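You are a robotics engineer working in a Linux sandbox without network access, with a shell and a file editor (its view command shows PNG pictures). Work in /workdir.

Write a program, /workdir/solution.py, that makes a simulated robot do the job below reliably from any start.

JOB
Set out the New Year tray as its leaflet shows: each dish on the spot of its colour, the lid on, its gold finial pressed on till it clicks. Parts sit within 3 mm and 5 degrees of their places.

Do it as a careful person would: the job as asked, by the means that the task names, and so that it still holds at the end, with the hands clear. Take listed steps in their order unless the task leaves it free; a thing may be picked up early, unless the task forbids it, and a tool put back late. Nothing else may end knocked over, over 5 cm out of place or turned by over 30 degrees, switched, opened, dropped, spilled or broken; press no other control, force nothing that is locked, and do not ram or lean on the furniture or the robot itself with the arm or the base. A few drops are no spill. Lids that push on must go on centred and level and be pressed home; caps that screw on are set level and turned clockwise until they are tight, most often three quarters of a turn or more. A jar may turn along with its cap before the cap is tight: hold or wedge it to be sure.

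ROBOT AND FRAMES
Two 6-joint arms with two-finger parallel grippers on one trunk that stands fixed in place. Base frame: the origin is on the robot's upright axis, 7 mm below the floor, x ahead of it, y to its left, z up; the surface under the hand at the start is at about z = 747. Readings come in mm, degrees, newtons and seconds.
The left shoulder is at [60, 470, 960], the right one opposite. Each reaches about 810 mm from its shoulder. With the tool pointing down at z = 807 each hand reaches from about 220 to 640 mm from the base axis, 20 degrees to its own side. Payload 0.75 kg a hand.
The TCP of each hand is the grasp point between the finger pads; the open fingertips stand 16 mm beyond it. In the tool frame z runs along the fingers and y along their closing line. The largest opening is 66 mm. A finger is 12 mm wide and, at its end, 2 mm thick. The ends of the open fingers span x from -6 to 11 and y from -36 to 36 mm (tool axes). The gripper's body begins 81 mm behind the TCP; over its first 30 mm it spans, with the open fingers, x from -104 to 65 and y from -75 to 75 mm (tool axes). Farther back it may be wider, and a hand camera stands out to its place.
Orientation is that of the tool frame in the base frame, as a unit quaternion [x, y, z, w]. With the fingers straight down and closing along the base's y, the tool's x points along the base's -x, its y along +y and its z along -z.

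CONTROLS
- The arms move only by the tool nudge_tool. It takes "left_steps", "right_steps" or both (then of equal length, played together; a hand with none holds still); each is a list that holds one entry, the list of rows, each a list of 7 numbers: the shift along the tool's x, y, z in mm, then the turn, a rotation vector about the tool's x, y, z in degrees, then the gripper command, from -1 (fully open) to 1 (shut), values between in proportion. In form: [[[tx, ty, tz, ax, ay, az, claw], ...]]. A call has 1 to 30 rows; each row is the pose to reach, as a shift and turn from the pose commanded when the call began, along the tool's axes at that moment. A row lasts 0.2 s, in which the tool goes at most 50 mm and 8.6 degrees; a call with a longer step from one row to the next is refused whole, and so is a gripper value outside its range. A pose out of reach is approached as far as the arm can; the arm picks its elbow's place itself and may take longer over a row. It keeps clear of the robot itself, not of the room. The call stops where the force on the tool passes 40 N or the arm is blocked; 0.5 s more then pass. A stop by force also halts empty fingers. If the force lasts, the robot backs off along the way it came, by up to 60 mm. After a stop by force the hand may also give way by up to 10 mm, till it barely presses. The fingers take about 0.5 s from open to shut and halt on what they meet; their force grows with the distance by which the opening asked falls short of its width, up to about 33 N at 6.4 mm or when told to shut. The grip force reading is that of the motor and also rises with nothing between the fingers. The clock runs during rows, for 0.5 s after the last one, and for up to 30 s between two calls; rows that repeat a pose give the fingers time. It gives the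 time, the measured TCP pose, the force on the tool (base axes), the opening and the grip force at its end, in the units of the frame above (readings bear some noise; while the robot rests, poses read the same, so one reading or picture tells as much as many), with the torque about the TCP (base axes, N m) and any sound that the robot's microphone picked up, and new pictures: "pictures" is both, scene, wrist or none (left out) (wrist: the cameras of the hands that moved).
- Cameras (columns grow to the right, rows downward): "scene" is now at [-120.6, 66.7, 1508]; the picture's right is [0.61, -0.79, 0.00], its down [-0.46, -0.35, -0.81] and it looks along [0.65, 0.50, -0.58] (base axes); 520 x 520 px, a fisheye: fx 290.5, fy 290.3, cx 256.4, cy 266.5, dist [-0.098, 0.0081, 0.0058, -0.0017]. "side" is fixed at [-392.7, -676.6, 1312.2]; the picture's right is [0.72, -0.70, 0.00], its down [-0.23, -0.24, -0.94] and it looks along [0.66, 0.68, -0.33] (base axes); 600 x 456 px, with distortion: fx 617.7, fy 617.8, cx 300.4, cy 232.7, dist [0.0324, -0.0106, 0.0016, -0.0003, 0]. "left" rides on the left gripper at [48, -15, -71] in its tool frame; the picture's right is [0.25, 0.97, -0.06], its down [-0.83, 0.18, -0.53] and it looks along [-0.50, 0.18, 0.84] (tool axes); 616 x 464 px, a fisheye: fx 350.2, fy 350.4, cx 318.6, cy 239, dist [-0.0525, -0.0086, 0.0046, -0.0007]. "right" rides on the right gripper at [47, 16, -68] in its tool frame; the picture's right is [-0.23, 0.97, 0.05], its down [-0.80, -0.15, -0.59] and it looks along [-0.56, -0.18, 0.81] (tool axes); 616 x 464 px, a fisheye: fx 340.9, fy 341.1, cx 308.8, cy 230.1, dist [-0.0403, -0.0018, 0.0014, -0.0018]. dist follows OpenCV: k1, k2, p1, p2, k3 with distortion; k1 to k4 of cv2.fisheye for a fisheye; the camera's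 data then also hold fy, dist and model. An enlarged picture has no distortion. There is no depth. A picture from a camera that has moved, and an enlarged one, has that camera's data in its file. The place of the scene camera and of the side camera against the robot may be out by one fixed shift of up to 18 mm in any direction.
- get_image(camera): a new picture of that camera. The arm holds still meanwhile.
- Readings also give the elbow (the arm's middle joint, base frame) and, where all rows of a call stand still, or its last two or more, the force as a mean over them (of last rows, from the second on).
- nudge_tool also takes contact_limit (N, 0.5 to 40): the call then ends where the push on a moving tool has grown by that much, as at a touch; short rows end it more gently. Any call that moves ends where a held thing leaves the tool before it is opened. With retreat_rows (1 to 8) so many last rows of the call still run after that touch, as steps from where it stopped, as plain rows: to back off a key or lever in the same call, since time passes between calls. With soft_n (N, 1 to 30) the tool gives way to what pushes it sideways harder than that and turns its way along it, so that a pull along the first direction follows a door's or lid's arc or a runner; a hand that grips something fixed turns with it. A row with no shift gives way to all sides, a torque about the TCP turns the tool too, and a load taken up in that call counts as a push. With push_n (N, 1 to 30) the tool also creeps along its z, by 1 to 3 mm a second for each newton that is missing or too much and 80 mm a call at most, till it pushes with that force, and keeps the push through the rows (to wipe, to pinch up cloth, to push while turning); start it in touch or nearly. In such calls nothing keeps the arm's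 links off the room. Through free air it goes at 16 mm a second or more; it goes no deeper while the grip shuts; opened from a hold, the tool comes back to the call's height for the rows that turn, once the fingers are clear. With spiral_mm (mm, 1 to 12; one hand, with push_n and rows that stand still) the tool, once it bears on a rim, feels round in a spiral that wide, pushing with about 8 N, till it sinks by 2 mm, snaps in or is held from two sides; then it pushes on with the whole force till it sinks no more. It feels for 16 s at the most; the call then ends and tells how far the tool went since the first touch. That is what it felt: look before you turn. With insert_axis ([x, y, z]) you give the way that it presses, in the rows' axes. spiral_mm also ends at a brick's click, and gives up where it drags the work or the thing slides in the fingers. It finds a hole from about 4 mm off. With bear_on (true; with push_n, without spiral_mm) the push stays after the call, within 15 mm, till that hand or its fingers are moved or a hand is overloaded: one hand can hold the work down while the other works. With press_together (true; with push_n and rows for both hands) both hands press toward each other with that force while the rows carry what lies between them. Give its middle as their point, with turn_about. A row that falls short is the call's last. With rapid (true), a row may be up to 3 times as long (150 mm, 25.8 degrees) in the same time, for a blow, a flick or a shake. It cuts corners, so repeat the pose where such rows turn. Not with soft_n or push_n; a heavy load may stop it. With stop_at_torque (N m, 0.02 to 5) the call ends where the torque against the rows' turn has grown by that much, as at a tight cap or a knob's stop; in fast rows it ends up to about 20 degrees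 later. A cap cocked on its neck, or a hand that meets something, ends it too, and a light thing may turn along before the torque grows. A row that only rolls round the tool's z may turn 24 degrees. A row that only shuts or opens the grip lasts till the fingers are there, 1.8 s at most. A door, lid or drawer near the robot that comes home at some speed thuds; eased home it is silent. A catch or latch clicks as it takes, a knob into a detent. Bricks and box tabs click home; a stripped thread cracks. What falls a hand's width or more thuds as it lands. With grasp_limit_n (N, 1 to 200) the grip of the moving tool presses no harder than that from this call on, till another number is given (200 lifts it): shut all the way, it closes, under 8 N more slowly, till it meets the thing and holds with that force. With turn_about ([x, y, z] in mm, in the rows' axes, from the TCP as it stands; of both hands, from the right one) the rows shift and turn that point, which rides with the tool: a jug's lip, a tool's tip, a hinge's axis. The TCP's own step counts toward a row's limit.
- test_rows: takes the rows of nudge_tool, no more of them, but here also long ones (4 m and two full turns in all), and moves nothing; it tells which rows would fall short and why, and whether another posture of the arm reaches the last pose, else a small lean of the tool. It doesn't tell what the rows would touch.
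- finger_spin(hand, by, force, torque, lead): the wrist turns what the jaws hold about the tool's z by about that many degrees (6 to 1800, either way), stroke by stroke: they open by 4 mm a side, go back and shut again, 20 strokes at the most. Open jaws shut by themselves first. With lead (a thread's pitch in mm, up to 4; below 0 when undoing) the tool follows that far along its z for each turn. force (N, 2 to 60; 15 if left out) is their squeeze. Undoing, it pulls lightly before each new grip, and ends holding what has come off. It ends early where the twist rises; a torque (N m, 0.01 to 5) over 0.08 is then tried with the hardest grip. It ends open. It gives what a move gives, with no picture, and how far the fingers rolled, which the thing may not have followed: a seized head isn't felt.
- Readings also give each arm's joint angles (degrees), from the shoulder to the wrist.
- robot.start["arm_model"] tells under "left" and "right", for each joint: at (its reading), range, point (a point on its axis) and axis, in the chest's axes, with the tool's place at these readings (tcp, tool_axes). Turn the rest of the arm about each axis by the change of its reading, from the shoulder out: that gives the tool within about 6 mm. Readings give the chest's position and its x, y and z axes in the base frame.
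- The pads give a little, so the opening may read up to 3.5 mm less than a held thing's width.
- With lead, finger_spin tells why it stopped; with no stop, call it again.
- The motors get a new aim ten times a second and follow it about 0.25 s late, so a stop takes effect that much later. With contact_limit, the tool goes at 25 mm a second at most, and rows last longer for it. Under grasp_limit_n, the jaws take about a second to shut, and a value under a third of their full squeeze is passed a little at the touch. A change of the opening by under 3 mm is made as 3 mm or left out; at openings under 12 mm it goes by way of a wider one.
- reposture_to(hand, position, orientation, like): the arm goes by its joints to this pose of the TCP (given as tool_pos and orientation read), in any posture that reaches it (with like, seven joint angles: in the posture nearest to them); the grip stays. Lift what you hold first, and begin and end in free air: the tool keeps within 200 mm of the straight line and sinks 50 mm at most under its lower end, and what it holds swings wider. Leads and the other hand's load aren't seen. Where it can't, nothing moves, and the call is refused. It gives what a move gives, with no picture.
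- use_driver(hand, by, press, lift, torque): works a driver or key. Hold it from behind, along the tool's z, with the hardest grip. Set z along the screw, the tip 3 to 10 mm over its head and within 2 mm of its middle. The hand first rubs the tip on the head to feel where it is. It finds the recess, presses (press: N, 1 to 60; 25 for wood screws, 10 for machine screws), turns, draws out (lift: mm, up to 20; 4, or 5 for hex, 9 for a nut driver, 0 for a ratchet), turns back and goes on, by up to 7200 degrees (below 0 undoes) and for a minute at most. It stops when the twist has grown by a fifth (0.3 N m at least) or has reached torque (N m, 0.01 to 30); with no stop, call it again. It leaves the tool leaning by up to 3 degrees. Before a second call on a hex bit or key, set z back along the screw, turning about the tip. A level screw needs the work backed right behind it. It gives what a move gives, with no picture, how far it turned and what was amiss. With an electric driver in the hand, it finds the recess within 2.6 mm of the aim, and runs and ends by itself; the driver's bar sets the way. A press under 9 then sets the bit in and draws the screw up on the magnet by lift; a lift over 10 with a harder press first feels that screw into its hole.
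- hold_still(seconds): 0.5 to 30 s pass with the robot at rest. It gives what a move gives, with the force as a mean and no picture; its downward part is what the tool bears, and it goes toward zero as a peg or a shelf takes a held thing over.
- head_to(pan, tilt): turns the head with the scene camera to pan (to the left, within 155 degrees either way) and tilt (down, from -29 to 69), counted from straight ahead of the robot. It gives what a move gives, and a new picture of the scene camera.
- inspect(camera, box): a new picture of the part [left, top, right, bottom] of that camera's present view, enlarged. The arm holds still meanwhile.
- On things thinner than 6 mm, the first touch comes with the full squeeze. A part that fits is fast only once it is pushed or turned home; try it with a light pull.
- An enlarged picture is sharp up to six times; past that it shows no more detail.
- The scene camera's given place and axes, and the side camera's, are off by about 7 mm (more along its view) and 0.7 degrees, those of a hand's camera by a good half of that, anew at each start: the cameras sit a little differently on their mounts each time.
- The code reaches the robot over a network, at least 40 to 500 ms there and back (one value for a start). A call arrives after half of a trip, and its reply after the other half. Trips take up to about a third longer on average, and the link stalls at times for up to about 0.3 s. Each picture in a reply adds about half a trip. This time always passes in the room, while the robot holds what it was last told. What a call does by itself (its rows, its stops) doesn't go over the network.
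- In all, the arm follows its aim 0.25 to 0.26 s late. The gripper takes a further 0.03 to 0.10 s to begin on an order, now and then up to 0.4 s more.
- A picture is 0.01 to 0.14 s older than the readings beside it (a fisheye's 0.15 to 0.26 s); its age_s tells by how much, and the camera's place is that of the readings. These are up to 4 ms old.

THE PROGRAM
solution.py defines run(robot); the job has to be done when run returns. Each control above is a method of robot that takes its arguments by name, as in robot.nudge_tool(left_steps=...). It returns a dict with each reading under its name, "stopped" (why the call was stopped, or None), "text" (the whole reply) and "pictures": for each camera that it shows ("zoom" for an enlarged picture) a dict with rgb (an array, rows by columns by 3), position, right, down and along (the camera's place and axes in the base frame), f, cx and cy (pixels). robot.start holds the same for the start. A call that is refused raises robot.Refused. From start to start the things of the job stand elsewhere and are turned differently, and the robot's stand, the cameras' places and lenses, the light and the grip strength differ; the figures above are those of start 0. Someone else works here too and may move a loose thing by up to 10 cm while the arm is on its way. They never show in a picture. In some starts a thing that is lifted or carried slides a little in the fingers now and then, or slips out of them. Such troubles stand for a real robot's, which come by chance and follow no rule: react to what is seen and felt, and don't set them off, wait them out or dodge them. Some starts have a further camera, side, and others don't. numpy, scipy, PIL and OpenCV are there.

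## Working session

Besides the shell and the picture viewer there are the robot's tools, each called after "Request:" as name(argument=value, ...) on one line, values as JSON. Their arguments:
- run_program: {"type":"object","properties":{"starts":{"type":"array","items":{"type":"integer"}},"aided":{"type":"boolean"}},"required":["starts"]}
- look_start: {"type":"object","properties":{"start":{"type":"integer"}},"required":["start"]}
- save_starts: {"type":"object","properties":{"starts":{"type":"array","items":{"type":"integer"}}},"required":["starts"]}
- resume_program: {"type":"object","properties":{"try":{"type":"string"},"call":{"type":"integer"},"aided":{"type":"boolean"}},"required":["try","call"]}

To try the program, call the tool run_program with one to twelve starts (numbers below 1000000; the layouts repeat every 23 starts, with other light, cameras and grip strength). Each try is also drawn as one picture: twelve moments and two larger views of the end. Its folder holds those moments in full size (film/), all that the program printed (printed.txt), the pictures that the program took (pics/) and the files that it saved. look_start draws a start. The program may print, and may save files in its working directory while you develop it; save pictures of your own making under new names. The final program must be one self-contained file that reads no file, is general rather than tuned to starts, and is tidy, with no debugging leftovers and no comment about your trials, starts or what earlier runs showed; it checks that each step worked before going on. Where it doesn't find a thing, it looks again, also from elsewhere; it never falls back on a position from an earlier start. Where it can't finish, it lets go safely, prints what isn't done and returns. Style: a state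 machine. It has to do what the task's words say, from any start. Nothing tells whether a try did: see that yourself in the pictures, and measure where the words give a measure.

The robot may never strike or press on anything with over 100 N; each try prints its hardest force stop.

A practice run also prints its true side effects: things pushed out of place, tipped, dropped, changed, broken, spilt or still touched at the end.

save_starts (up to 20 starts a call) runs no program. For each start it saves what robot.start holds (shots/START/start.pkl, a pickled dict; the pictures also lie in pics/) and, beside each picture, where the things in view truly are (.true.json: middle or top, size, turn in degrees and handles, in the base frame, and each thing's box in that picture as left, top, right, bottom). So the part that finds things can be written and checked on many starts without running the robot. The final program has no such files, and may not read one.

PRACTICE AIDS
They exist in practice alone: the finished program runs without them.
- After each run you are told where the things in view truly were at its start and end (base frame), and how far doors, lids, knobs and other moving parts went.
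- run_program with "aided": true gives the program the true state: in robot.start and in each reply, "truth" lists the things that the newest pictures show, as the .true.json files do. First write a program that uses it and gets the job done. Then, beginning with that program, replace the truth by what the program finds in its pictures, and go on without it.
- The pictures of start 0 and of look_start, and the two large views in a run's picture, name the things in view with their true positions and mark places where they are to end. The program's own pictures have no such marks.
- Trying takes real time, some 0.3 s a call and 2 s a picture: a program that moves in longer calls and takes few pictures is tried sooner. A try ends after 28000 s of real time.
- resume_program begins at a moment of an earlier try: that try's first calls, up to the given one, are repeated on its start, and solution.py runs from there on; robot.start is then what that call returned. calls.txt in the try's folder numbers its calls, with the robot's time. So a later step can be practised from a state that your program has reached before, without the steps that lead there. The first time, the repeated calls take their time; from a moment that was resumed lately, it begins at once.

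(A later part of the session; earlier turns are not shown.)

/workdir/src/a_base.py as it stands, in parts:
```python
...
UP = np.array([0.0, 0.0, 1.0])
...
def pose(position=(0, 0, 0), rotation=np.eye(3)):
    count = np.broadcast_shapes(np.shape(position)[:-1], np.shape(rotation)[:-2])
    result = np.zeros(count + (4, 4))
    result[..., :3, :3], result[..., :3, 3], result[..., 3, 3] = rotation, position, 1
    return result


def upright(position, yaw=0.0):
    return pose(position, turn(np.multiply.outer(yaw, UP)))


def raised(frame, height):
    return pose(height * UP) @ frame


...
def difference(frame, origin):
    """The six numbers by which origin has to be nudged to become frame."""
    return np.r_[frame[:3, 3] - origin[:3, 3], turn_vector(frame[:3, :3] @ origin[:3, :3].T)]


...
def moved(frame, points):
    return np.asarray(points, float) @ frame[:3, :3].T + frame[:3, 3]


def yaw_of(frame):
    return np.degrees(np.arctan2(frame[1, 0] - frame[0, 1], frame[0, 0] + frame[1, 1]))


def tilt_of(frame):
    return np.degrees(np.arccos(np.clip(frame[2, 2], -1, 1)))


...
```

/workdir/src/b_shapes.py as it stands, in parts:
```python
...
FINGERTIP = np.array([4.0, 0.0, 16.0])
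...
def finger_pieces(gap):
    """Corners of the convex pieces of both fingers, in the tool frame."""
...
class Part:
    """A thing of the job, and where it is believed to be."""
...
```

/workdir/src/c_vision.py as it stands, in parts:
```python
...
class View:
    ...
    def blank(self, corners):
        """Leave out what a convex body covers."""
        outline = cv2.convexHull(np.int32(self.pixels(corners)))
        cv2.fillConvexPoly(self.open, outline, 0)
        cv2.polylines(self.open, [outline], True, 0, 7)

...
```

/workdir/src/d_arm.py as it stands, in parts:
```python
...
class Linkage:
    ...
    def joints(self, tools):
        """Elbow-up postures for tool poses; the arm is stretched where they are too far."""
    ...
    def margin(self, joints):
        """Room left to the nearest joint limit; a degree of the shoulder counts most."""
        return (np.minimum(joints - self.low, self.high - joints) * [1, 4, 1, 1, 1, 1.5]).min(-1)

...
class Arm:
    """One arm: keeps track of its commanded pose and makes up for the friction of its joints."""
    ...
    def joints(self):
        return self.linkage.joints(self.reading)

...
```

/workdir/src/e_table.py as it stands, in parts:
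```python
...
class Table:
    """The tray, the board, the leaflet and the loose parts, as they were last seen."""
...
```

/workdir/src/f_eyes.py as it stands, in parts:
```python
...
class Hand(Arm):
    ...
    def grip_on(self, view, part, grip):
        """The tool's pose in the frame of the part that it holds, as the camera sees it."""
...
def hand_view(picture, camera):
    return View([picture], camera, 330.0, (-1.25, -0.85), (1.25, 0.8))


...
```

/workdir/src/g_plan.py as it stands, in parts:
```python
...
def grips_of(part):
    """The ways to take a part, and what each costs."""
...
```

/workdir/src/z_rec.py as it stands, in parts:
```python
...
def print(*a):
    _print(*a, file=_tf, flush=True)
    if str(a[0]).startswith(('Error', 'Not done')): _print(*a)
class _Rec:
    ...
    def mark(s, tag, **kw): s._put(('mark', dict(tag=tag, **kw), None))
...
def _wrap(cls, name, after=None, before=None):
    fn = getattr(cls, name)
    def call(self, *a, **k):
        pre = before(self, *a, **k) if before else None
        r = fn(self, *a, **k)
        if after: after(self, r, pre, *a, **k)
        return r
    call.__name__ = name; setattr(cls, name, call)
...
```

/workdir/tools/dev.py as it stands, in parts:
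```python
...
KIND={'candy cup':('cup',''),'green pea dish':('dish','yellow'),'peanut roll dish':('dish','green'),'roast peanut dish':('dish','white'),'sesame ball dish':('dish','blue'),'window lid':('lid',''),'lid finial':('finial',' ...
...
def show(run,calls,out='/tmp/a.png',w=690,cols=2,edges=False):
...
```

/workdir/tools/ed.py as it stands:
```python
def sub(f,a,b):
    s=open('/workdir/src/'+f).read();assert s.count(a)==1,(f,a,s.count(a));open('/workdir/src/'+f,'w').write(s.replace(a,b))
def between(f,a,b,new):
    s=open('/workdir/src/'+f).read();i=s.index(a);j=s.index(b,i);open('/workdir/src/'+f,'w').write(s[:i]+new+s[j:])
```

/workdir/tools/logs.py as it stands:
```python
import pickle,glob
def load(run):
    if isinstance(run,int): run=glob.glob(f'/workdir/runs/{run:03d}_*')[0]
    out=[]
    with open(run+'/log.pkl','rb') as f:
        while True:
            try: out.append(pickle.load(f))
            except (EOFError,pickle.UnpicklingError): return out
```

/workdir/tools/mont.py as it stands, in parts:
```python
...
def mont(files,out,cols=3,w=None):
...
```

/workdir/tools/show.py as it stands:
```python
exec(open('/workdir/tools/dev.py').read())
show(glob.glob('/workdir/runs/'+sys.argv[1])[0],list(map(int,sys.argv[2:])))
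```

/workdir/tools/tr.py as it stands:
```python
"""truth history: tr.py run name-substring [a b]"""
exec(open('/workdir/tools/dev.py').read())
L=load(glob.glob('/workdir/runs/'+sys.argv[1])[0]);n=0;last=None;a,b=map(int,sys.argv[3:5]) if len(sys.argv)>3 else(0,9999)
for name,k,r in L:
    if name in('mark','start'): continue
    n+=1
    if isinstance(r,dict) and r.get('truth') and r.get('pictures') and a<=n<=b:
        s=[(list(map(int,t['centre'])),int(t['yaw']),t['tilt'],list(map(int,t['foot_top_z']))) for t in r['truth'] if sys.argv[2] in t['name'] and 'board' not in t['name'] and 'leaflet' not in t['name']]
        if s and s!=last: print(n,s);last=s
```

View /tmp/a.png

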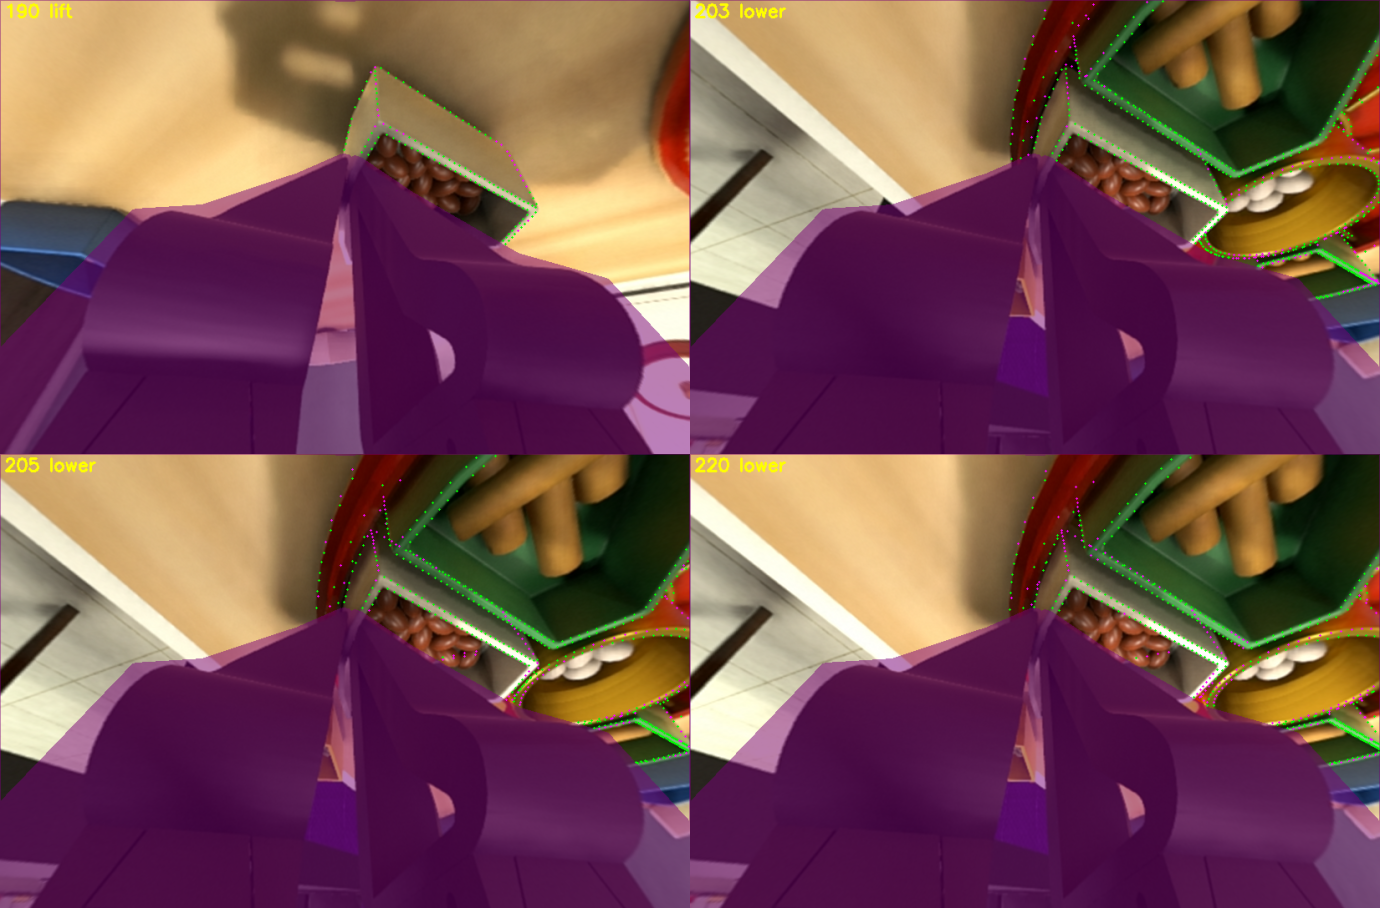

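```bash
cd /workdir && cat /tmp/t8.py; cat > /tmp/e.py <<'EOF'
exec(open('/workdir/tools/ed.py').read())
open('/workdir/src/z_rec.py','a').write('''def _snap(s):
    t = s.table; d = lambda p: p and (p.kind, p.frame, p.scale, p.colour, p.doubt)
    REC.mark('world', n=REC.n, tray=d(t.tray), board=d(t.board), leaflet=d(t.leaflet), parts=[d(p) for p in t.parts], spots=t.spots, order=t.order, level=t.level,
             hands=[{k: v for k, v in vars(h.deviation).items() if k != 'linkage'} for h in s.hands], whim=s.setbacks)
_wrap(Job, 'choose', None, _snap)
''')
open('/workdir/tools/dev.py','a').write('''def world(run,n):
    """table and arms as they were at the last choose at or before call n"""
    L=load(glob.glob('/workdir/runs/'+run)[0]);w=[k for a,k,r in L if a=='mark' and k['tag']=='world' and k['n']<=n][-1]
    t=Table.__new__(Table);P=lambda p:p and Part(*p);t.tray,t.board,t.leaflet=P(w['tray']),P(w['board']),P(w['leaflet']);t.parts=[P(p) for p in w['parts']];t.spots,t.order,t.level,t.scale=w['spots'],w['order'],w['level'],t.tray.scale
    class R: start=L[0][2]
    H=[Arm(R,s) for s in('left','right')]
    for h,d in zip(H,w['hands']): vars(h.deviation).update(d)
    return t,H
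''')
EOF
python /tmp/e.py; cat > /tmp/w8.py <<'EOF'
exec(open('/workdir/tools/dev.py').read())
L=load('runs/019_start8');k=[k for n,k,r in L if n=='mark' and k['tag']=='fit'][-1]
P=[Part(*p) for p in k['others']];w=[p for p in P if p.colour=='white'][0];print(w.frame,tilt_of(w.frame))
class R: start=L[0][2]
h=Arm(R,'right');print(h.linkage.low,h.linkage.high,h.linkage.upper,h.linkage.fore,h.linkage.hand)
G,C=grips_of(w);T=w.frame@G;q=h.linkage.joints(T);m=np.minimum(h.linkage.margin(q),h.linkage.margin(h.linkage.joints(raised(T,55))))
for i in np.argsort(-m)[:8]: print(m[i].round(1),q[i].round(),180-tilt_of(G[i]),moved(G[i],FINGERTIP),(180-tilt_of(T[i])).round())
for n,k,r in L:
    if n=='mark' and k['tag']=='look' and k['side']=='right' and k['n']>100: print(k['n'],k['reading'][:3,3],difference(k['tool'],k['reading']))
EOF
python /tmp/w8.py
```

```text
exec(open('/workdir/tools/dev.py').read())
for s in eval(sys.argv[1]):
    class R: start=pickle.load(open(f'/workdir/shots/{s}/start.pkl','rb'))
    H=[Arm(R,k) for k in('left','right')];S=true_scale(s);TP=true_parts(things(s),S);tray=[p for p in TP if p.kind=='tray'][0]
    T=Table.__new__(Table);T.tray=tray;T.scale=S;T.level=tray.frame[2,3];T.parts=[p for p in TP if p is not tray];T.spots=list(COLOURS)*2
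    b=[t for t in things(s) if 'board' in t['name']][0];l=([t for t in things(s) if 'leaflet' in t['name']]+[dict(centre=tray.frame[:3,3]+[270,0,0],yaw=-90)])[0]
    T.board=Part('board',upright([*b['centre'][:2],T.level-12],b['yaw']+90),1);T.leaflet=Part('leaflet',upright([*l['centre'][:2],T.level-8],l['yaw']+90)@pose([-96,0,0]),1)
    T.order=[('cup',''),*[('dish',c) for c in COLOURS],('lid',''),('finial','')];o=[];t=time.time()
    while T.open_steps() and len(o)<20:
        m=next_move(T,H,[p for p in T.having(*T.open_steps()[0]) if not T.in_place(p)],0)
        if not m:
            o.append('STUCK')
            for p in [p for p in T.having(*T.open_steps()[0]) if not T.in_place(p)]:
                P=Planner(T,H,p,0);o.append('\n     %s %s spots %d near %.0f'%(p,p.frame[:2,3],len(P.stopovers()[0])/12,min(apart(q.frame,p.frame) for q in T.besides(p))))
                for h in H: tl=p.frame@P.grips;o.append('| d %.0f wrist %.0f reach %d room %d'%(norm(p.frame[:2,3]-h.linkage.shoulder[:2]),norm(tl[:,:3,3]-200*tl[:,:3,2]-h.linkage.shoulder,axis=1).min(),np.isfinite(reach_costs(h,tl)[0]).sum(),np.isfinite(P.ends(h,[p.frame],True)[0]).sum()))
            break
        try: route(m.hand,m.part.at(raised(m.part.frame,45)),m.grip,raised(m.place,45));r=''
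        except Setback: r='NOROUTE'
        m.part.frame=m.place;lean=180-tilt_of(m.grip);tight=room_for((m.place@m.grip)[None],7,T.besides(m.part))[0]<0
        o.append('%s%s%s%s%s:%.0f%s'%('R' if m.hand is H[1] else '',str(m.part)[0],'' if T.in_place(m.part) else '>','%.0f'%lean if lean>1 else '','T'*int(tight),m.cost,r))
    print(s,*o,'%.0fs'%(time.time()-t))
[[  -0.86    0.4     0.31  687.06]
 [  -0.43   -0.9    -0.02 -194.95]
 [   0.27   -0.15    0.95  737.1 ]
 [   0.      0.      0.      1.  ]] 18.19403407314662
[-175.01  -92.77    8.   -175.04   12.   -174.94] [174.99  81.23 166.76 174.96 125.99 175.06] 305.81925003745926 300.01524641746073 199.83615789266085
9.6 [  29.   79.   23.  -13.   53. -148.] 46.0 [  1.35 -24.13  29.35] 28.0
7.6 [  29.   79.   23.  -13.   53. -148.] 46.0 [  0.16 -23.64  26.86] 28.0
-2.9 [ 28.  82.  16. -12.  56.  31.] 46.0 [  1.35 -24.13  29.35] 28.0
-5.2 [ 28.  83.  15. -12.  56.  31.] 46.0 [  0.16 -23.64  26.86] 28.0
-8.1 [  28.   83.   15.  -12.   56. -149.] 46.0 [ -6.47 -20.89  29.35] 28.0
-10.7 [  28.   84.   14.  -12.   57. -149.] 46.0 [ -7.66 -20.4   26.86] 28.0
-27.3 [25. 88.  0. -1. 85. 23.] 25.0 [  2.31 -24.53  28.17] 7.0
-27.5 [  26.   88.    0.   -1.   85. -156.] 24.99999999999997 [  2.31 -24.53  28.17] 7.0
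123 [ 623.81 -125.6   832.73] [-4.89 -5.19  0.35  0.76  3.79 -0.7 ]
125 [ 624.92 -125.01  802.67] [-5.09 -6.4  -1.16 -0.05  3.32  0.68]
129 [ 621.66 -128.65  787.53] [-5.27 -5.98 -1.49 -0.21  3.11  0.78]
132 [410.06   0.39 821.59] [-4.39 -5.58  4.23 -0.06  2.9   1.49]
134 [410.37   0.77 815.32] [-4.62 -5.68  4.58 -0.04  2.89  1.66]
136 [412.25   2.16 781.17] [-4.48 -5.26  4.73  0.03  2.91  1.65]
141 [412.71   2.6  831.54] [-4.72 -5.72  4.42 -0.09  2.94  1.79]
```

```bash
cd /workdir && cat > tools/big.py <<'EOF'
"""large surprises and odd fits in traces"""
import sys,glob,re,numpy as np
for d in sorted(glob.glob('/workdir/runs/'+sys.argv[1]+'*')):
    print('==',d[14:]);state='';k=0
    for l in open(d+'/trace.txt'):
        m=re.match(r'  #\d+ (\w+)$',l.rstrip())
        if m: state=m[1]
        if 'MOVE' in l: part=l.split(' by')[0][7:]+' L'+l.split('lean ')[1].split()[0]
        v=[np.array(x.split(),float) for x in re.findall(r'\[([-\d. ]+)\]',l)]
        if (' sight ' in l and ('FAIL' in l or np.linalg.norm(v[1][:3])>(2 if 'tray' in l else 5))) or (' held ' in l and (np.linalg.norm(v[0][3:])>float(sys.argv[2] if len(sys.argv)>2 else 4) or np.linalg.norm(v[0][:3])>3.5)):
            k+=1
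            if k<=12: print(' ',state,part,l.strip()[:100])
EOF
python tools/big.py 019
```

```text
== 019_start0
  lower white dish L25 #176 held m0.60 n105 change [1.8 -0.5 0.9 -2.1 12.6 -0.4] gap 2.3
== 019_start10
  lift cup L0 #55 held m0.78 n150 change [-0.3 0.8 6.6 -1.5 0.0 -0.2] gap 2.0
  grasp white dish L25 #211 sight white dish FAIL m0.11 n159 sur [-1.7 -12.8 -1.1 0.0 -0.0 0.9] moved [0.0 0.0 0.0 0.0 0.0 
  grasp white dish L25 #211 sight white dish FAIL m0.47 n112 sur [21.7 8.8 32.2 -1.5 15.6 -2.9] moved [0.0 0.0 0.0 0.0 0.0 
  grasp white dish L25 #211 sight white dish ok m0.79 n175 sur [-39.9 72.2 0.4 0.1 -0.1 -0.2] moved [-39.9 72.3 0.2 0.0 0.0
  lower blue dish L46 #318 sight finial FAIL m0.93 n23 sur [-0.1 0.9 -0.5 0.4 0.0 0.0] moved [0.0 0.0 0.0 0.0 0.0 0.0]Traceback (most recent call last):
  File "/workdir/tools/big.py", line 10, in <module>
    if (' sight ' in l and ('FAIL' in l or np.linalg.norm(v[1][:3])>(2 if 'tray' in l else 5))) or (' held ' in l and (np.linalg.norm(v[0][3:])>float(sys.argv[2] if len(sys.argv)>2 else 4) or np.linalg.norm(v[0][:3])>3.5)):
                                                                                                                                      ~^^^
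IndexError: list index out of range
```

```bash
cd /workdir && sed -i "s/' held ' in l/' held m' in l/" tools/big.py && python tools/big.py 019 | tail -n +8; python tools/tr.py 019_start0 "new year tray" | cut -c1-40 | tr '\n' ' '
```

```text
  lower blue dish L46 #318 sight finial FAIL m0.93 n23 sur [-0.1 0.9 -0.5 0.4 0.0 0.0] moved [0.0 0.0 0.0 0.0 0.0 0.0]
== 019_start17
  lower yellow dish L0 #447 held m0.77 n150 change [-1.2 0.3 -0.9 -0.6 -4.8 0.2] gap 2.0
== 019_start19
  lower white dish L25 #289 sight tray ok m0.62 n304 sur [-1.9 1.3 -2.4 -0.8 -0.6 -1.0] moved [-2.6 1.6 -0.0 -0.0 0.0 -0.9]
== 019_start5
  lower white dish L25 #189 held m0.68 n251 change [18.6 -0.8 8.4 -5.4 39.6 11.1] gap 1.9
  lower white dish L25 #193 sight yellow dish FAIL m0.76 n244 sur [1.8 1.1 0.9 -1.2 -0.6 -0.2] moved [0.0 0.0 0.0 0.0 0.0 0
  lower white dish L25 #193 sight blue dish FAIL m0.82 n204 sur [0.4 -0.4 1.8 -1.4 -1.1 0.1] moved [0.0 0.0 0.0 0.0 0.0 0.0
  lower yellow dish L13 #406 held m0.71 n157 change [-1.5 0.1 -0.2 0.6 -4.2 -0.2] gap 1.9
  lower yellow dish L13 #414 held m0.87 n160 change [2.2 -0.2 -0.0 -0.4 5.6 0.7] gap 1.9
  carry finial L8 #482 held m0.89 n32 change [0.3 0.2 -0.3 -3.7 -3.5 -1.1] gap 28.1
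== 019_start8
  approach cup L0 #47 sight cup FAIL m0.22 n184 sur [-1.2 0.8 0.9 -0.1 -0.4 0.0] moved [0.0 0.0 0.0 0.0 0.0 0.0]
  approach cup L0 #47 sight cup ok m0.78 n213 sur [24.7 20.7 -1.2 0.4 0.3 -0.0] moved [24.9 20.3 -0.8 0.1 0.1 0.0]
  lower white dish L13 #205 held m0.70 n137 change [-1.9 0.1 -1.6 0.2 -6.3 -0.5] gap 2.1
  lower white dish L13 #208 held m0.78 n140 change [1.8 -0.1 1.1 0.1 5.3 0.4] gap 2.1
  lower white dish L13 #220 held m0.64 n138 change [-2.1 0.2 -0.5 0.4 -5.9 -0.5] gap 2.1
  lower white dish L13 #223 held m0.79 n140 change [1.6 -0.2 0.3 -0.2 4.5 0.3] gap 2.1
  carry white dish L13 #271 held m0.76 n142 change [1.9 -0.1 1.0 -0.5 5.5 0.4] gap 2.1
  release white dish L13 #280 sight white dish FAIL m0.77 n172 sur [3.3 -2.0 -4.9 3.0 1.0 -0.7] moved [0.0 0.0 0.0 0.0 0.0 0.
  lower white dish L13 #348 held m0.75 n149 change [1.3 -0.1 0.1 -0.2 4.8 0.2] gap 2.1
  lower white dish L13 #361 held m0.70 n150 change [-1.3 0.0 -0.6 1.3 -3.9 -0.6] gap 2.1
  release white dish L13 #391 sight white dish FAIL m0.82 n191 sur [-0.8 -0.8 -3.0 0.8 3.7 1.0] moved [0.0 0.0 0.0 0.0 0.0 0.
7 [([467, 334, 771], -75, 0, [759, 782]) 187 [([466, 334, 771], -75, 0, [759, 782 191 [([466, 335, 771], -75, 0, [759, 782 195 [([465, 335, 771], -75, 0, [759, 782 199 [([463, 335, 771], -75, 0, [759, 782 214 [([461, 336, 771], -75, 0, [759, 782 219 [([460, 336, 771], -75, 0, [759, 782 222 [([458, 337, 771], -74, 0, [759, 782 372 [([458, 337, 771], -75, 0, [759, 782 
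```

```bash
cd /workdir && cat > tools/seg.sh <<'EOF'
#!/bin/sh
# seg.sh run a b [exclude]
awk -v a=$2 -v b=$3 '{if(match($0,/[#\[][0-9]+ /)&&RSTART<8){n=substr($0,RSTART+1,RLENGTH-2)+0}} n>=a&&n<=b' /workdir/runs/$1/trace.txt | grep -vE "${4:-zzzz}" | sed 's/^ *//; s/ moved .*//' | cut -c1-${5:-125}
EOF
chmod +x tools/seg.sh; tools/seg.sh 019_start0 150 228 "sight|settle" | head -60; python tools/show.py 019_start0 174 176 191 199
```

```text
#150 held m0.74 n163 change [0.0 -0.0 -0.1 0.0 -0.0 0.1] gap 2.0
#150 OFF [-0.5 0.5 11.5 0.3 -0.3 -0.0]
#152 held m0.71 n162 change [-0.1 -0.1 -0.6 0.7 -0.4 -0.1] gap 2.3
#152 OFF [-0.6 0.1 2.3 0.1 0.8 -0.0]
#153 bear F [-2.6 0.9 7.4] at [546.7 269.9 807.1] None
#154 held m0.72 n162 change [-0.0 0.0 -0.1 0.1 -0.1 -0.1] gap 2.3
#154 OFF [-0.7 -0.0 2.2 0.1 1.0 -0.1]
#155 bear F [-1.4 0.4 8.7] at [546.5 269.4 806.8] None
#156 held m0.68 n163 change [0.3 0.4 1.1 -1.4 0.7 0.0] gap 2.3
#156 OFF [0.4 -0.4 -0.0 -0.1 -0.5 -0.1]
#156 release
=> white dish PLACED [0.1 -0.0 0.0 -0.0 -0.0 -0.3] m0.75
#161 choose
MOVE white dish by left from [378.6 -73.7 752.0] to [406.3 365.2 760.4] placing True lean 25 site [31.6 11.3 27.4]
#161 approach
#164 grasp
#169 lift
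#171 held m0.60 n107 change [3.2 1.0 -0.1 -0.7 1.1 -1.7] gap 2.3
#171 carry
#174 held m0.60 n106 change [-1.0 -0.5 -2.0 2.5 1.2 1.5] gap 2.3
#174 OFF [3.1 1.3 51.2 -2.1 -2.5 -0.7]
#174 lower
#176 held m0.60 n105 change [1.8 -0.5 0.9 -2.1 12.6 -0.4] gap 2.3
#176 OFF [-2.4 -5.2 37.7 -10.4 7.2 -0.2]
#178 held m0.64 n146 change [-0.1 0.0 -0.1 -0.0 0.5 0.4] gap 2.3
#178 OFF [0.5 -0.2 39.0 -0.3 -0.2 -0.1]
#180 held m0.70 n147 change [0.1 -0.3 -1.2 1.8 -0.5 0.3] gap 2.3
#180 OFF [1.6 -0.3 20.6 -0.5 -2.1 -0.4]
#182 held m0.70 n148 change [0.0 0.0 -0.1 0.1 -0.1 0.1] gap 2.0
#182 OFF [0.1 0.0 19.0 0.2 -0.3 -0.1]
#187 held m0.67 n148 change [0.1 -0.4 -1.1 1.5 -0.4 0.3] gap 2.0
#187 OFF [2.7 -0.6 12.3 -0.1 -1.6 -0.7]
#191 held m0.66 n148 change [0.1 -0.3 -0.8 1.0 -0.3 0.2] gap 2.0
#191 OFF [2.4 -0.4 13.0 -0.0 -0.9 -0.1]
#195 held m0.71 n148 change [0.0 -0.3 -0.9 1.0 -0.3 0.1] gap 2.0
#195 OFF [2.6 -0.1 12.6 -0.0 -1.2 0.1]
#199 held m0.73 n148 change [-0.1 0.5 1.1 -1.3 0.3 -0.3] gap 2.3
#199 OFF [1.4 -0.9 9.3 0.2 1.2 -0.6]
#201 held m0.72 n146 change [-0.2 0.4 -0.2 0.2 -0.2 0.0] gap 3.0
#201 OFF [2.3 -0.3 3.7 -0.2 -0.7 -1.1]
#204 held m0.69 n148 change [0.1 0.1 0.9 -1.4 0.5 -0.1] gap 2.0
#204 OFF [-0.6 -0.1 36.1 0.3 1.6 0.0]
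#207 held m0.69 n148 change [0.1 -0.4 -0.9 1.2 -0.3 0.2] gap 2.0
#207 OFF [2.0 -0.4 18.8 -0.0 -1.2 0.1]
#209 held m0.71 n147 change [-0.0 -0.1 -0.1 0.1 -0.0 0.1] gap 2.0
#209 OFF [0.0 0.4 17.7 0.0 0.0 -0.0]
#214 held m0.70 n147 change [0.0 -0.2 -0.5 0.6 -0.2 0.0] gap 2.0
#214 OFF [3.1 0.2 12.1 0.1 -0.6 -0.0]
#219 held m0.69 n147 change [-0.0 0.2 0.4 -0.5 0.1 -0.1] gap 2.0
#219 OFF [1.6 0.5 10.4 -0.0 0.3 -0.0]
#222 held m0.70 n147 change [-0.5 0.2 0.4 -0.7 -0.0 -0.1] gap 2.0
#222 OFF [1.4 0.8 11.0 0.5 0.4 -0.1]
#224 held m0.67 n147 change [0.0 0.0 -0.1 0.1 -0.0 -0.1] gap 2.0
#224 OFF [1.1 -0.4 11.2 0.0 -0.2 -0.2]
#226 held m0.67 n146 change [-0.2 0.7 1.6 -2.1 0.5 0.0] gap 2.3
#226 OFF [-0.8 -1.6 0.4 0.1 1.9 -0.7]
#226 release
```

View /tmp/a.png

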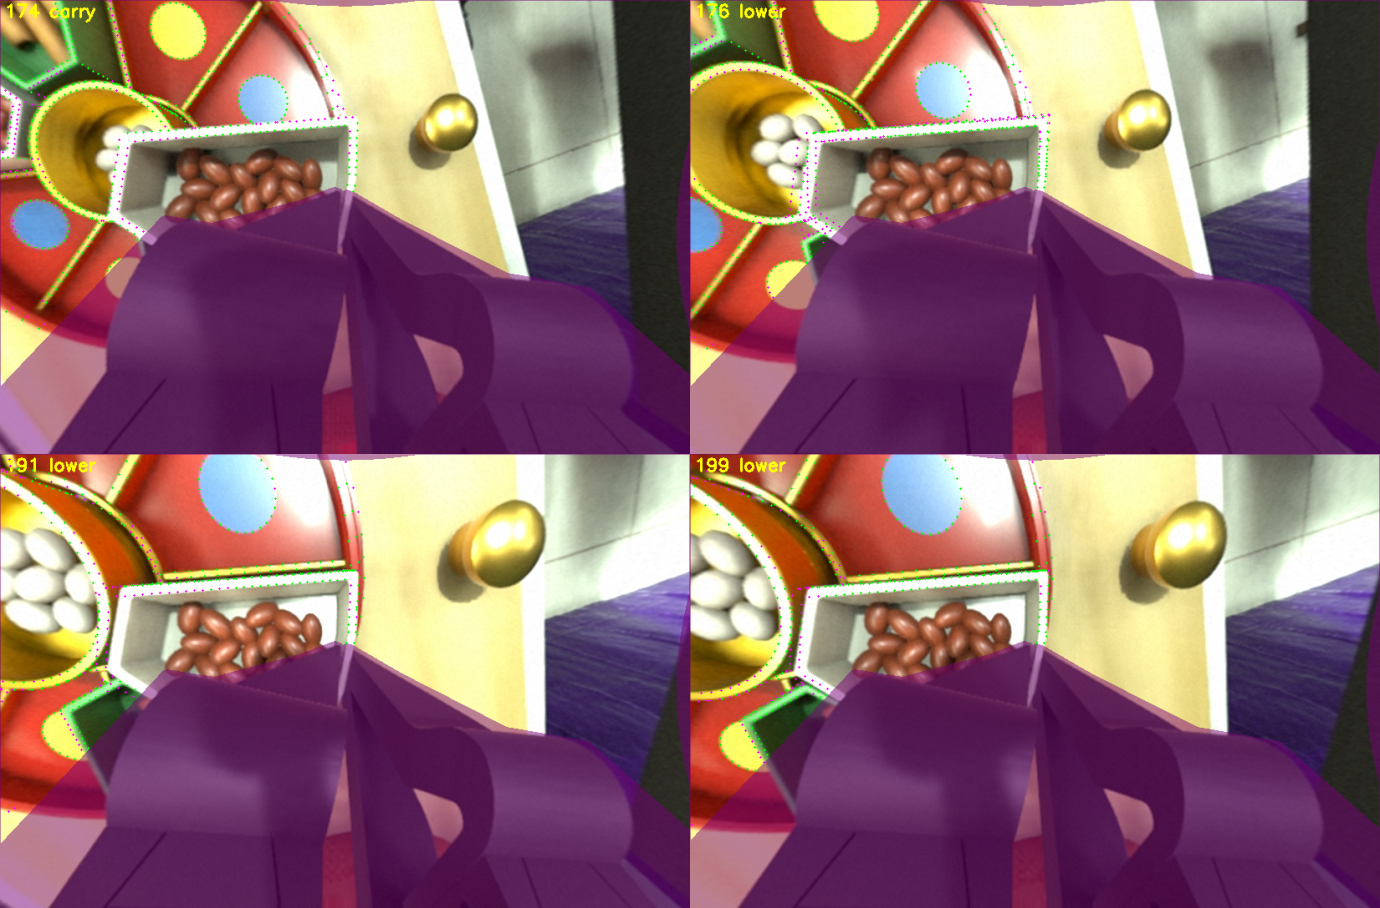

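```bash
cd /workdir && python tools/tr.py 019_start0 "roast" 160 231 | sed 's/, (\[5[12][0-9], 3.*//' | cut -c1-60 | tr '\n' ' '; tools/seg.sh 019_start0 161 171; python tools/show.py 019_start0 166 171 178 226
```

```text
161 [([383, -66, 777], 148, 0, [759, 795]), ([527, 299, 785] 171 [([383, -66, 787], 149, 0, [769, 805]), ([527, 299, 785] 174 [([409, 370, 837], 149, 3, [816, 857]), ([527, 299, 785] 176 [([408, 370, 825], 149, 2, [806, 844]), ([527, 299, 785] 178 [([409, 371, 827], 150, 12, [802, 852]), ([527, 299, 785 180 [([409, 371, 807], 150, 12, [782, 832]), ([527, 299, 785 182 [([408, 372, 805], 150, 11, [779, 831]), ([527, 299, 785 187 [([409, 371, 797], 149, 11, [771, 822]), ([526, 299, 785 191 [([408, 372, 796], 150, 11, [770, 823]), ([525, 299, 785 195 [([406, 372, 795], 150, 11, [768, 821]) 199 [([405, 371, 794], 150, 10, [768, 820]) 201 [([406, 371, 791], 149, 8, [767, 815]) 204 [([404, 372, 821], 150, 9, [796, 846]) 207 [([405, 371, 802], 150, 9, [778, 827]) 209 [([403, 372, 801], 150, 9, [776, 826]) 214 [([403, 373, 795], 150, 9, [770, 820]) 219 [([402, 373, 794], 150, 8, [770, 819]) 222 [([399, 373, 795], 150, 7, [771, 818]) 224 [([399, 372, 795], 150, 6, [772, 818]) 226 [([398, 371, 787], 150, 6, [765, 810]) 231 [([398, 371, 785], 150, 0, [768, 803]) #161 sight tray ok m0.68 n453 sur [0.0 -0.1 -0.6 0.2 -0.1 0.0]
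=> white dish PLACED [0.1 -0.0 0.0 -0.0 -0.0 -0.3] m0.75
#161 choose
MOVE white dish by left from [378.6 -73.7 752.0] to [406.3 365.2 760.4] placing True lean 25 site [31.6 11.3 27.4]
#161 approach
#164 sight white dish ok m0.73 n131 sur [0.3 3.1 -5.2 0.3 0.2 0.0]
#164 grasp
#166 settle 2 calls left 0.8 [-0.4 0.6 -0.8 0.1 0.1 -0.1]
#167 sight white dish ok m0.62 n137 sur [-0.8 -0.2 -1.2 -0.0 0.4 0.1]
#169 lift
#171 held m0.60 n107 change [3.2 1.0 -0.1 -0.7 1.1 -1.7] gap 2.3
#171 carry
```

View /tmp/a.png

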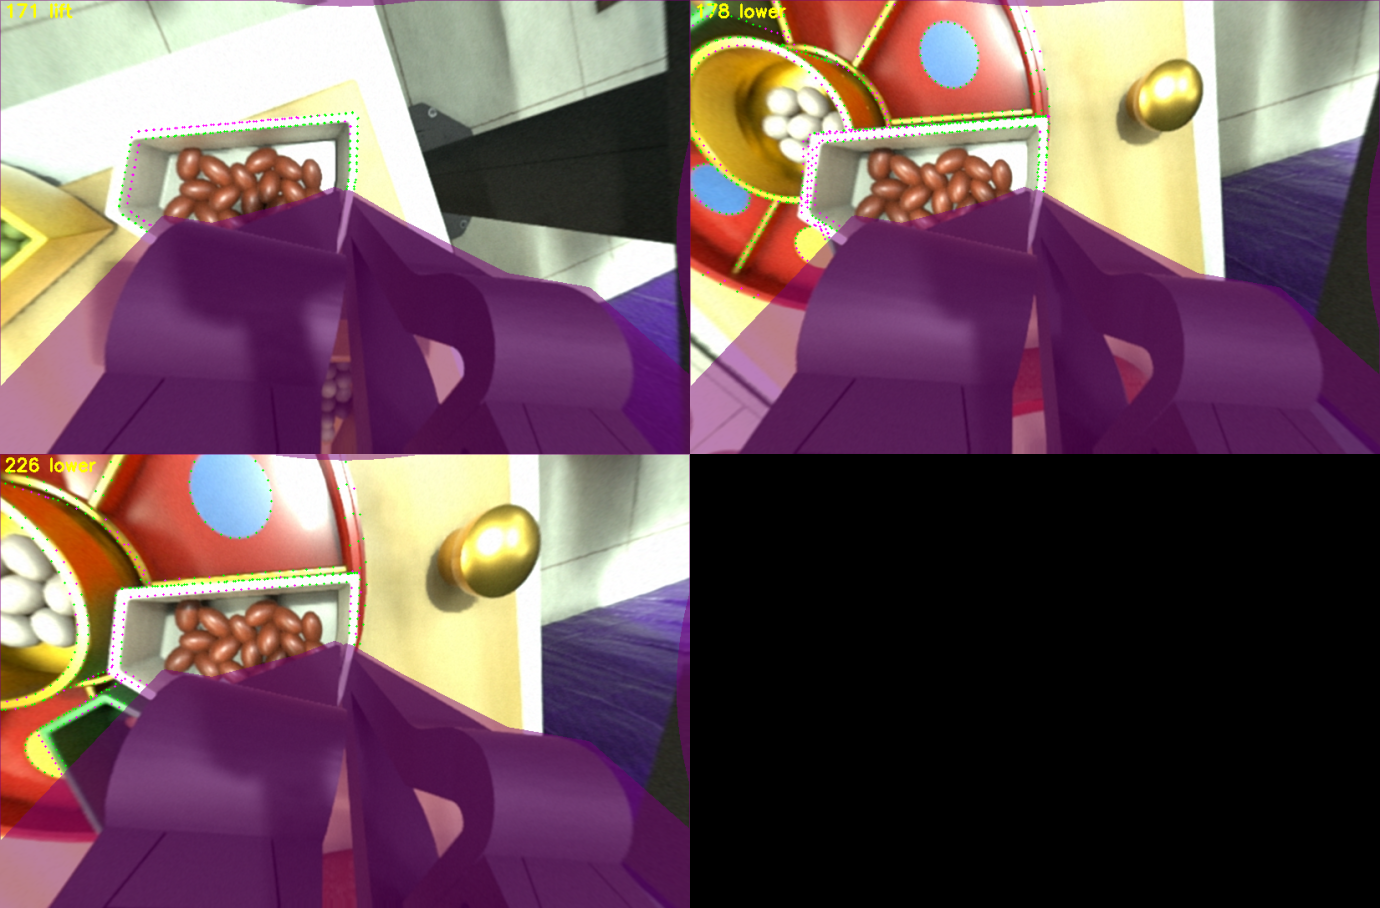

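```bash
cd /workdir && cat > tools/mkheld.py <<'EOF'
"""collect carries: per look the picture, mount, tool, others, tray fit and truth"""
exec(open('/workdir/tools/dev.py').read())
d=lambda P:[(p.kind,p.frame,p.scale,p.colour) for p in P]
for run in sorted(sum([glob.glob('runs/'+a+'*') for a in sys.argv[1:]],[])):
    L=load(run);C=[];cur=None
    for n,k,r in L:
        if n=='get_image': pic=r
        if n!='mark': continue
        if k['tag']=='state':
            state=k['name']
            if state=='lift': C.append([])
        if k['tag']=='look':
            cur=None
            if state in('lift','carry','lower'): cur=dict(k,pic=pic['pictures'][k['side']],truth=pic.get('truth'),fits=[],run=run[5:],state=state);C[-1].append(cur)
        if k['tag']=='fit' and cur: cur['fits'].append(k)
    pickle.dump(C,open('/tmp/held_%s.pkl'%run[5:],'wb'))
EOF
python tools/mkheld.py 013 019; cat > tools/evheld.py <<'EOF'
exec(open('/workdir/tools/dev.py').read())
from multiprocessing import Pool
cv2.setNumThreads(1)
if len(sys.argv)>1: exec(sys.argv[1])
class H(Hand):
    tool=None
    def __init__(s): pass
def one(f):
    out=[]
    for c in pickle.load(open(f,'rb')):
        if not c: continue
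        h=H();part=Part(*c[0]['fits'][0]['parts'][0]);grip=inv(part.frame)@c[0]['tool'];hold=Hold(part,grip) if 'Hold' in globals() else None
        for k in c[:9]:
            v=hand_view(k['pic'],k['mount'])
            for p in finger_pieces(k['gap']): v.blank(p)
            h.tool=k['tool'];v.camera=k['tool']@k['mount'];a=k['fits'][-1]
            others=[Part(*p) for p in a['parts']+a['others']] if a['others'] else []
            others=[o for o in others if not(o.kind==part.kind and norm(o.frame[:3,3]-k['fits'][0]['parts'][0][1][:3,3])<22)]
            old=grip
            try:
                if hold: hold.check(v,k['tool'],others);grip=hold.grip
                else: grip=h.grip_on(v,part,grip)
            except Setback: print('lost',k['run'],k['n']);break
            ch=difference(inv(grip)@old@pose(FINGERTIP),pose(FINGERTIP))
            if a['parts'][0][0] in('tray','lid') and a['others'] and a['parts'][0][0]!=part.kind:
                A=Part(*a['parts'][0]);rel=inv(a['fit'][0])@a['camera']@inv(k['mount'])@inv(grip)
                T=[t for t in k['truth'] if t['name'] in KIND];ta=[t for t in T if KIND[t['name']][0]==A.kind];tp=[t for t in T if KIND[t['name']]==(part.kind,part.colour)]
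                if not ta or not tp: continue
                est=upright([0,0,0],yaw_of(a['fit'][0]))[:3,:3]@(moved(rel,part.height/2*UP)-A.height/2*UP)
                e,t=min([(est-(np.array(t['centre'])-ta[0]['centre']),t) for t in tp],key=lambda x:norm(x[0]))
                if norm(e)<15: out.append((k['run'],k['n'],part.kind,e,tilt_of(rel),t['tilt'],ch))
    return out
R=sum(Pool(2).map(one,sorted(glob.glob('/tmp/held_*.pkl')),1),[]);pickle.dump(R,open('/tmp/evheld.pkl','wb'))
for kind in('dish','cup','lid','finial'):
    r=[x for x in R if x[2]==kind];e=np.array([x[3] for x in r]);t=np.array([x[4]-x[5] for x in r]);ch=np.array([norm(x[6][3:]) for x in r])
    q=lambda v:np.percentile(abs(v),[50,90,99]).round(2)
    print(kind,len(r),'xy',q(norm(e[:,:2],axis=1)),'z',e[:,2].mean().round(2),q(e[:,2]),'tilt',q(t),'change',q(ch))
print([(x[0][4:],x[1],x[2],x[3].round(1).tolist(),round(x[4]),x[5]) for x in R if norm(x[3])>3.2 or abs(x[4]-x[5])>3][:14])
EOF
export OMP_NUM_THREADS=1 OPENBLAS_NUM_THREADS=1; time python tools/evheld.py
```

```text
dish 353 xy [0.99 1.98 3.46] z -0.09 [0.58 1.62 3.57] tilt [0.62 1.95 9.96] change [0.21 1.54 4.76]
cup 27 xy [0.69 1.17 1.34] z -0.87 [0.7  1.86 2.06] tilt [0.54 0.9  1.12] change [0.29 0.87 1.46]
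lid 27 xy [0.68 1.2  1.37] z 1.14 [1.21 1.68 2.17] tilt [0.4  0.56 0.79] change [0.05 0.43 0.76]
finial 31 xy [0.67 1.55 1.72] z 1.38 [1.31 1.91 2.23] tilt [0.63 3.92 5.89] change [0.17 1.16 4.37]
[('start3', 69, 'dish', [0.7, 0.1, -3.7], 1, 1), ('start3', 298, 'dish', [5.9, -0.8, 3.5], 0, 0), ('start3', 300, 'dish', [5.9, -1.4, 4.4], 1, 1), ('start3', 304, 'dish', [5.9, -0.3, 3.8], 1, 1), ('start0', 141, 'dish', [1.1, -0.5, 4.6], 2, 2), ('start0', 176, 'dish', [-1.2, -2.5, -1.8], 13, 2), ('start0', 178, 'dish', [-1.6, -1.7, -2.3], 0, 12), ('start0', 180, 'dish', [-1.1, -1.8, -0.7], 2, 12), ('start0', 182, 'dish', [-1.0, -2.6, -0.2], 1, 11), ('start0', 187, 'dish', [-0.6, -1.9, 0.8], 2, 11), ('start0', 191, 'dish', [0.1, -2.1, 2.4], 1, 11), ('start0', 195, 'dish', [1.3, -1.7, 3.1], 1, 11), ('start10', 121, 'dish', [0.0, -0.3, 1.6], 2, 5), ('start5', 406, 'dish', [-2.3, -1.1, 0.8], 4, 0)]
real	1m1.353s
user	1m46.931s
sys	0m3.852s
```

```bash
cd /workdir && cat > tools/show2.py <<'EOF'
"""show2.py run:call ..."""
exec(open('/workdir/tools/dev.py').read())
I=[]
for a in sys.argv[1:]:
    r,c=a.split(':');show(glob.glob('/workdir/runs/'+r)[0],[int(c)],'/tmp/b.png',690,1);I.append(cv2.imread('/tmp/b.png')[:330])
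mont(I,'/tmp/a.png',2,690)
EOF
python tools/show2.py 013_start3:298 013_start3:69 019_start0:141 019_start10:121; tools/seg.sh 013_start3 286 312 "settle"
```

```text
#291 sight yellow dish ok m0.72 n256 sur [0.3 0.3 0.7 -0.1 -0.0 -0.0]
#293 lift
#295 held m0.71 n152 change [-0.4 -0.0 -0.6 -0.0 -0.1 0.1] gap 2.0
#295 carry
#298 held m0.74 n152 change [-0.1 0.0 -0.4 -0.0 -0.3 0.1] gap 2.0
#298 sight finial FAIL m0.00 n0 sur [0.0 0.0 0.0 0.0 0.0 0.0]
#298 sight lid FAIL m0.00 n0 sur [0.0 0.0 0.0 0.0 0.0 0.0]
#298 OFF [0.4 -1.5 42.7 -0.1 -0.3 -0.3]
#298 lower
#300 held m0.76 n148 change [-0.6 -0.2 -1.7 -0.5 0.1 0.2] gap 2.0
#300 sight finial FAIL m0.00 n0 sur [0.0 0.0 0.0 0.0 0.0 0.0]
#300 sight lid FAIL m0.00 n0 sur [0.0 0.0 0.0 0.0 0.0 0.0]
#300 OFF [0.2 0.2 37.6 0.7 0.3 -0.2]
#302 bear F [-0.6 -1.8 9.5] at [296.0 94.0 783.7] None
#303 bear F [0.0 -0.6 10.2] at [296.0 94.0 783.7] None
#304 held m0.70 n152 change [0.5 0.2 0.7 1.0 -0.5 -0.4] gap 2.0
#304 sight finial FAIL m0.00 n0 sur [0.0 0.0 0.0 0.0 0.0 0.0]
#304 sight lid FAIL m0.00 n0 sur [0.0 0.0 0.0 0.0 0.0 0.0]
#304 OFF [3.7 3.0 4.1 -0.1 -1.5 0.1]
#304 release
#308 sight finial FAIL m0.00 n0 sur [0.0 0.0 0.0 0.0 0.0 0.0]
#308 sight lid FAIL m0.00 n0 sur [0.0 0.0 0.0 0.0 0.0 0.0]
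=> yellow dish parked [2.5 1.5 0.0 0.0 0.0 0.9] m0.76
#308 choose
MOVE yellow dish by left from [302.5 81.5 746.6] to [479.8 416.3 754.5] placing True lean 0 site [29.6 -8.7 23.5]
#308 approach
#311 sight yellow dish ok m0.80 n239 sur [-1.7 0.2 0.1 -0.2 -0.5 1.0]
#311 grasp
```

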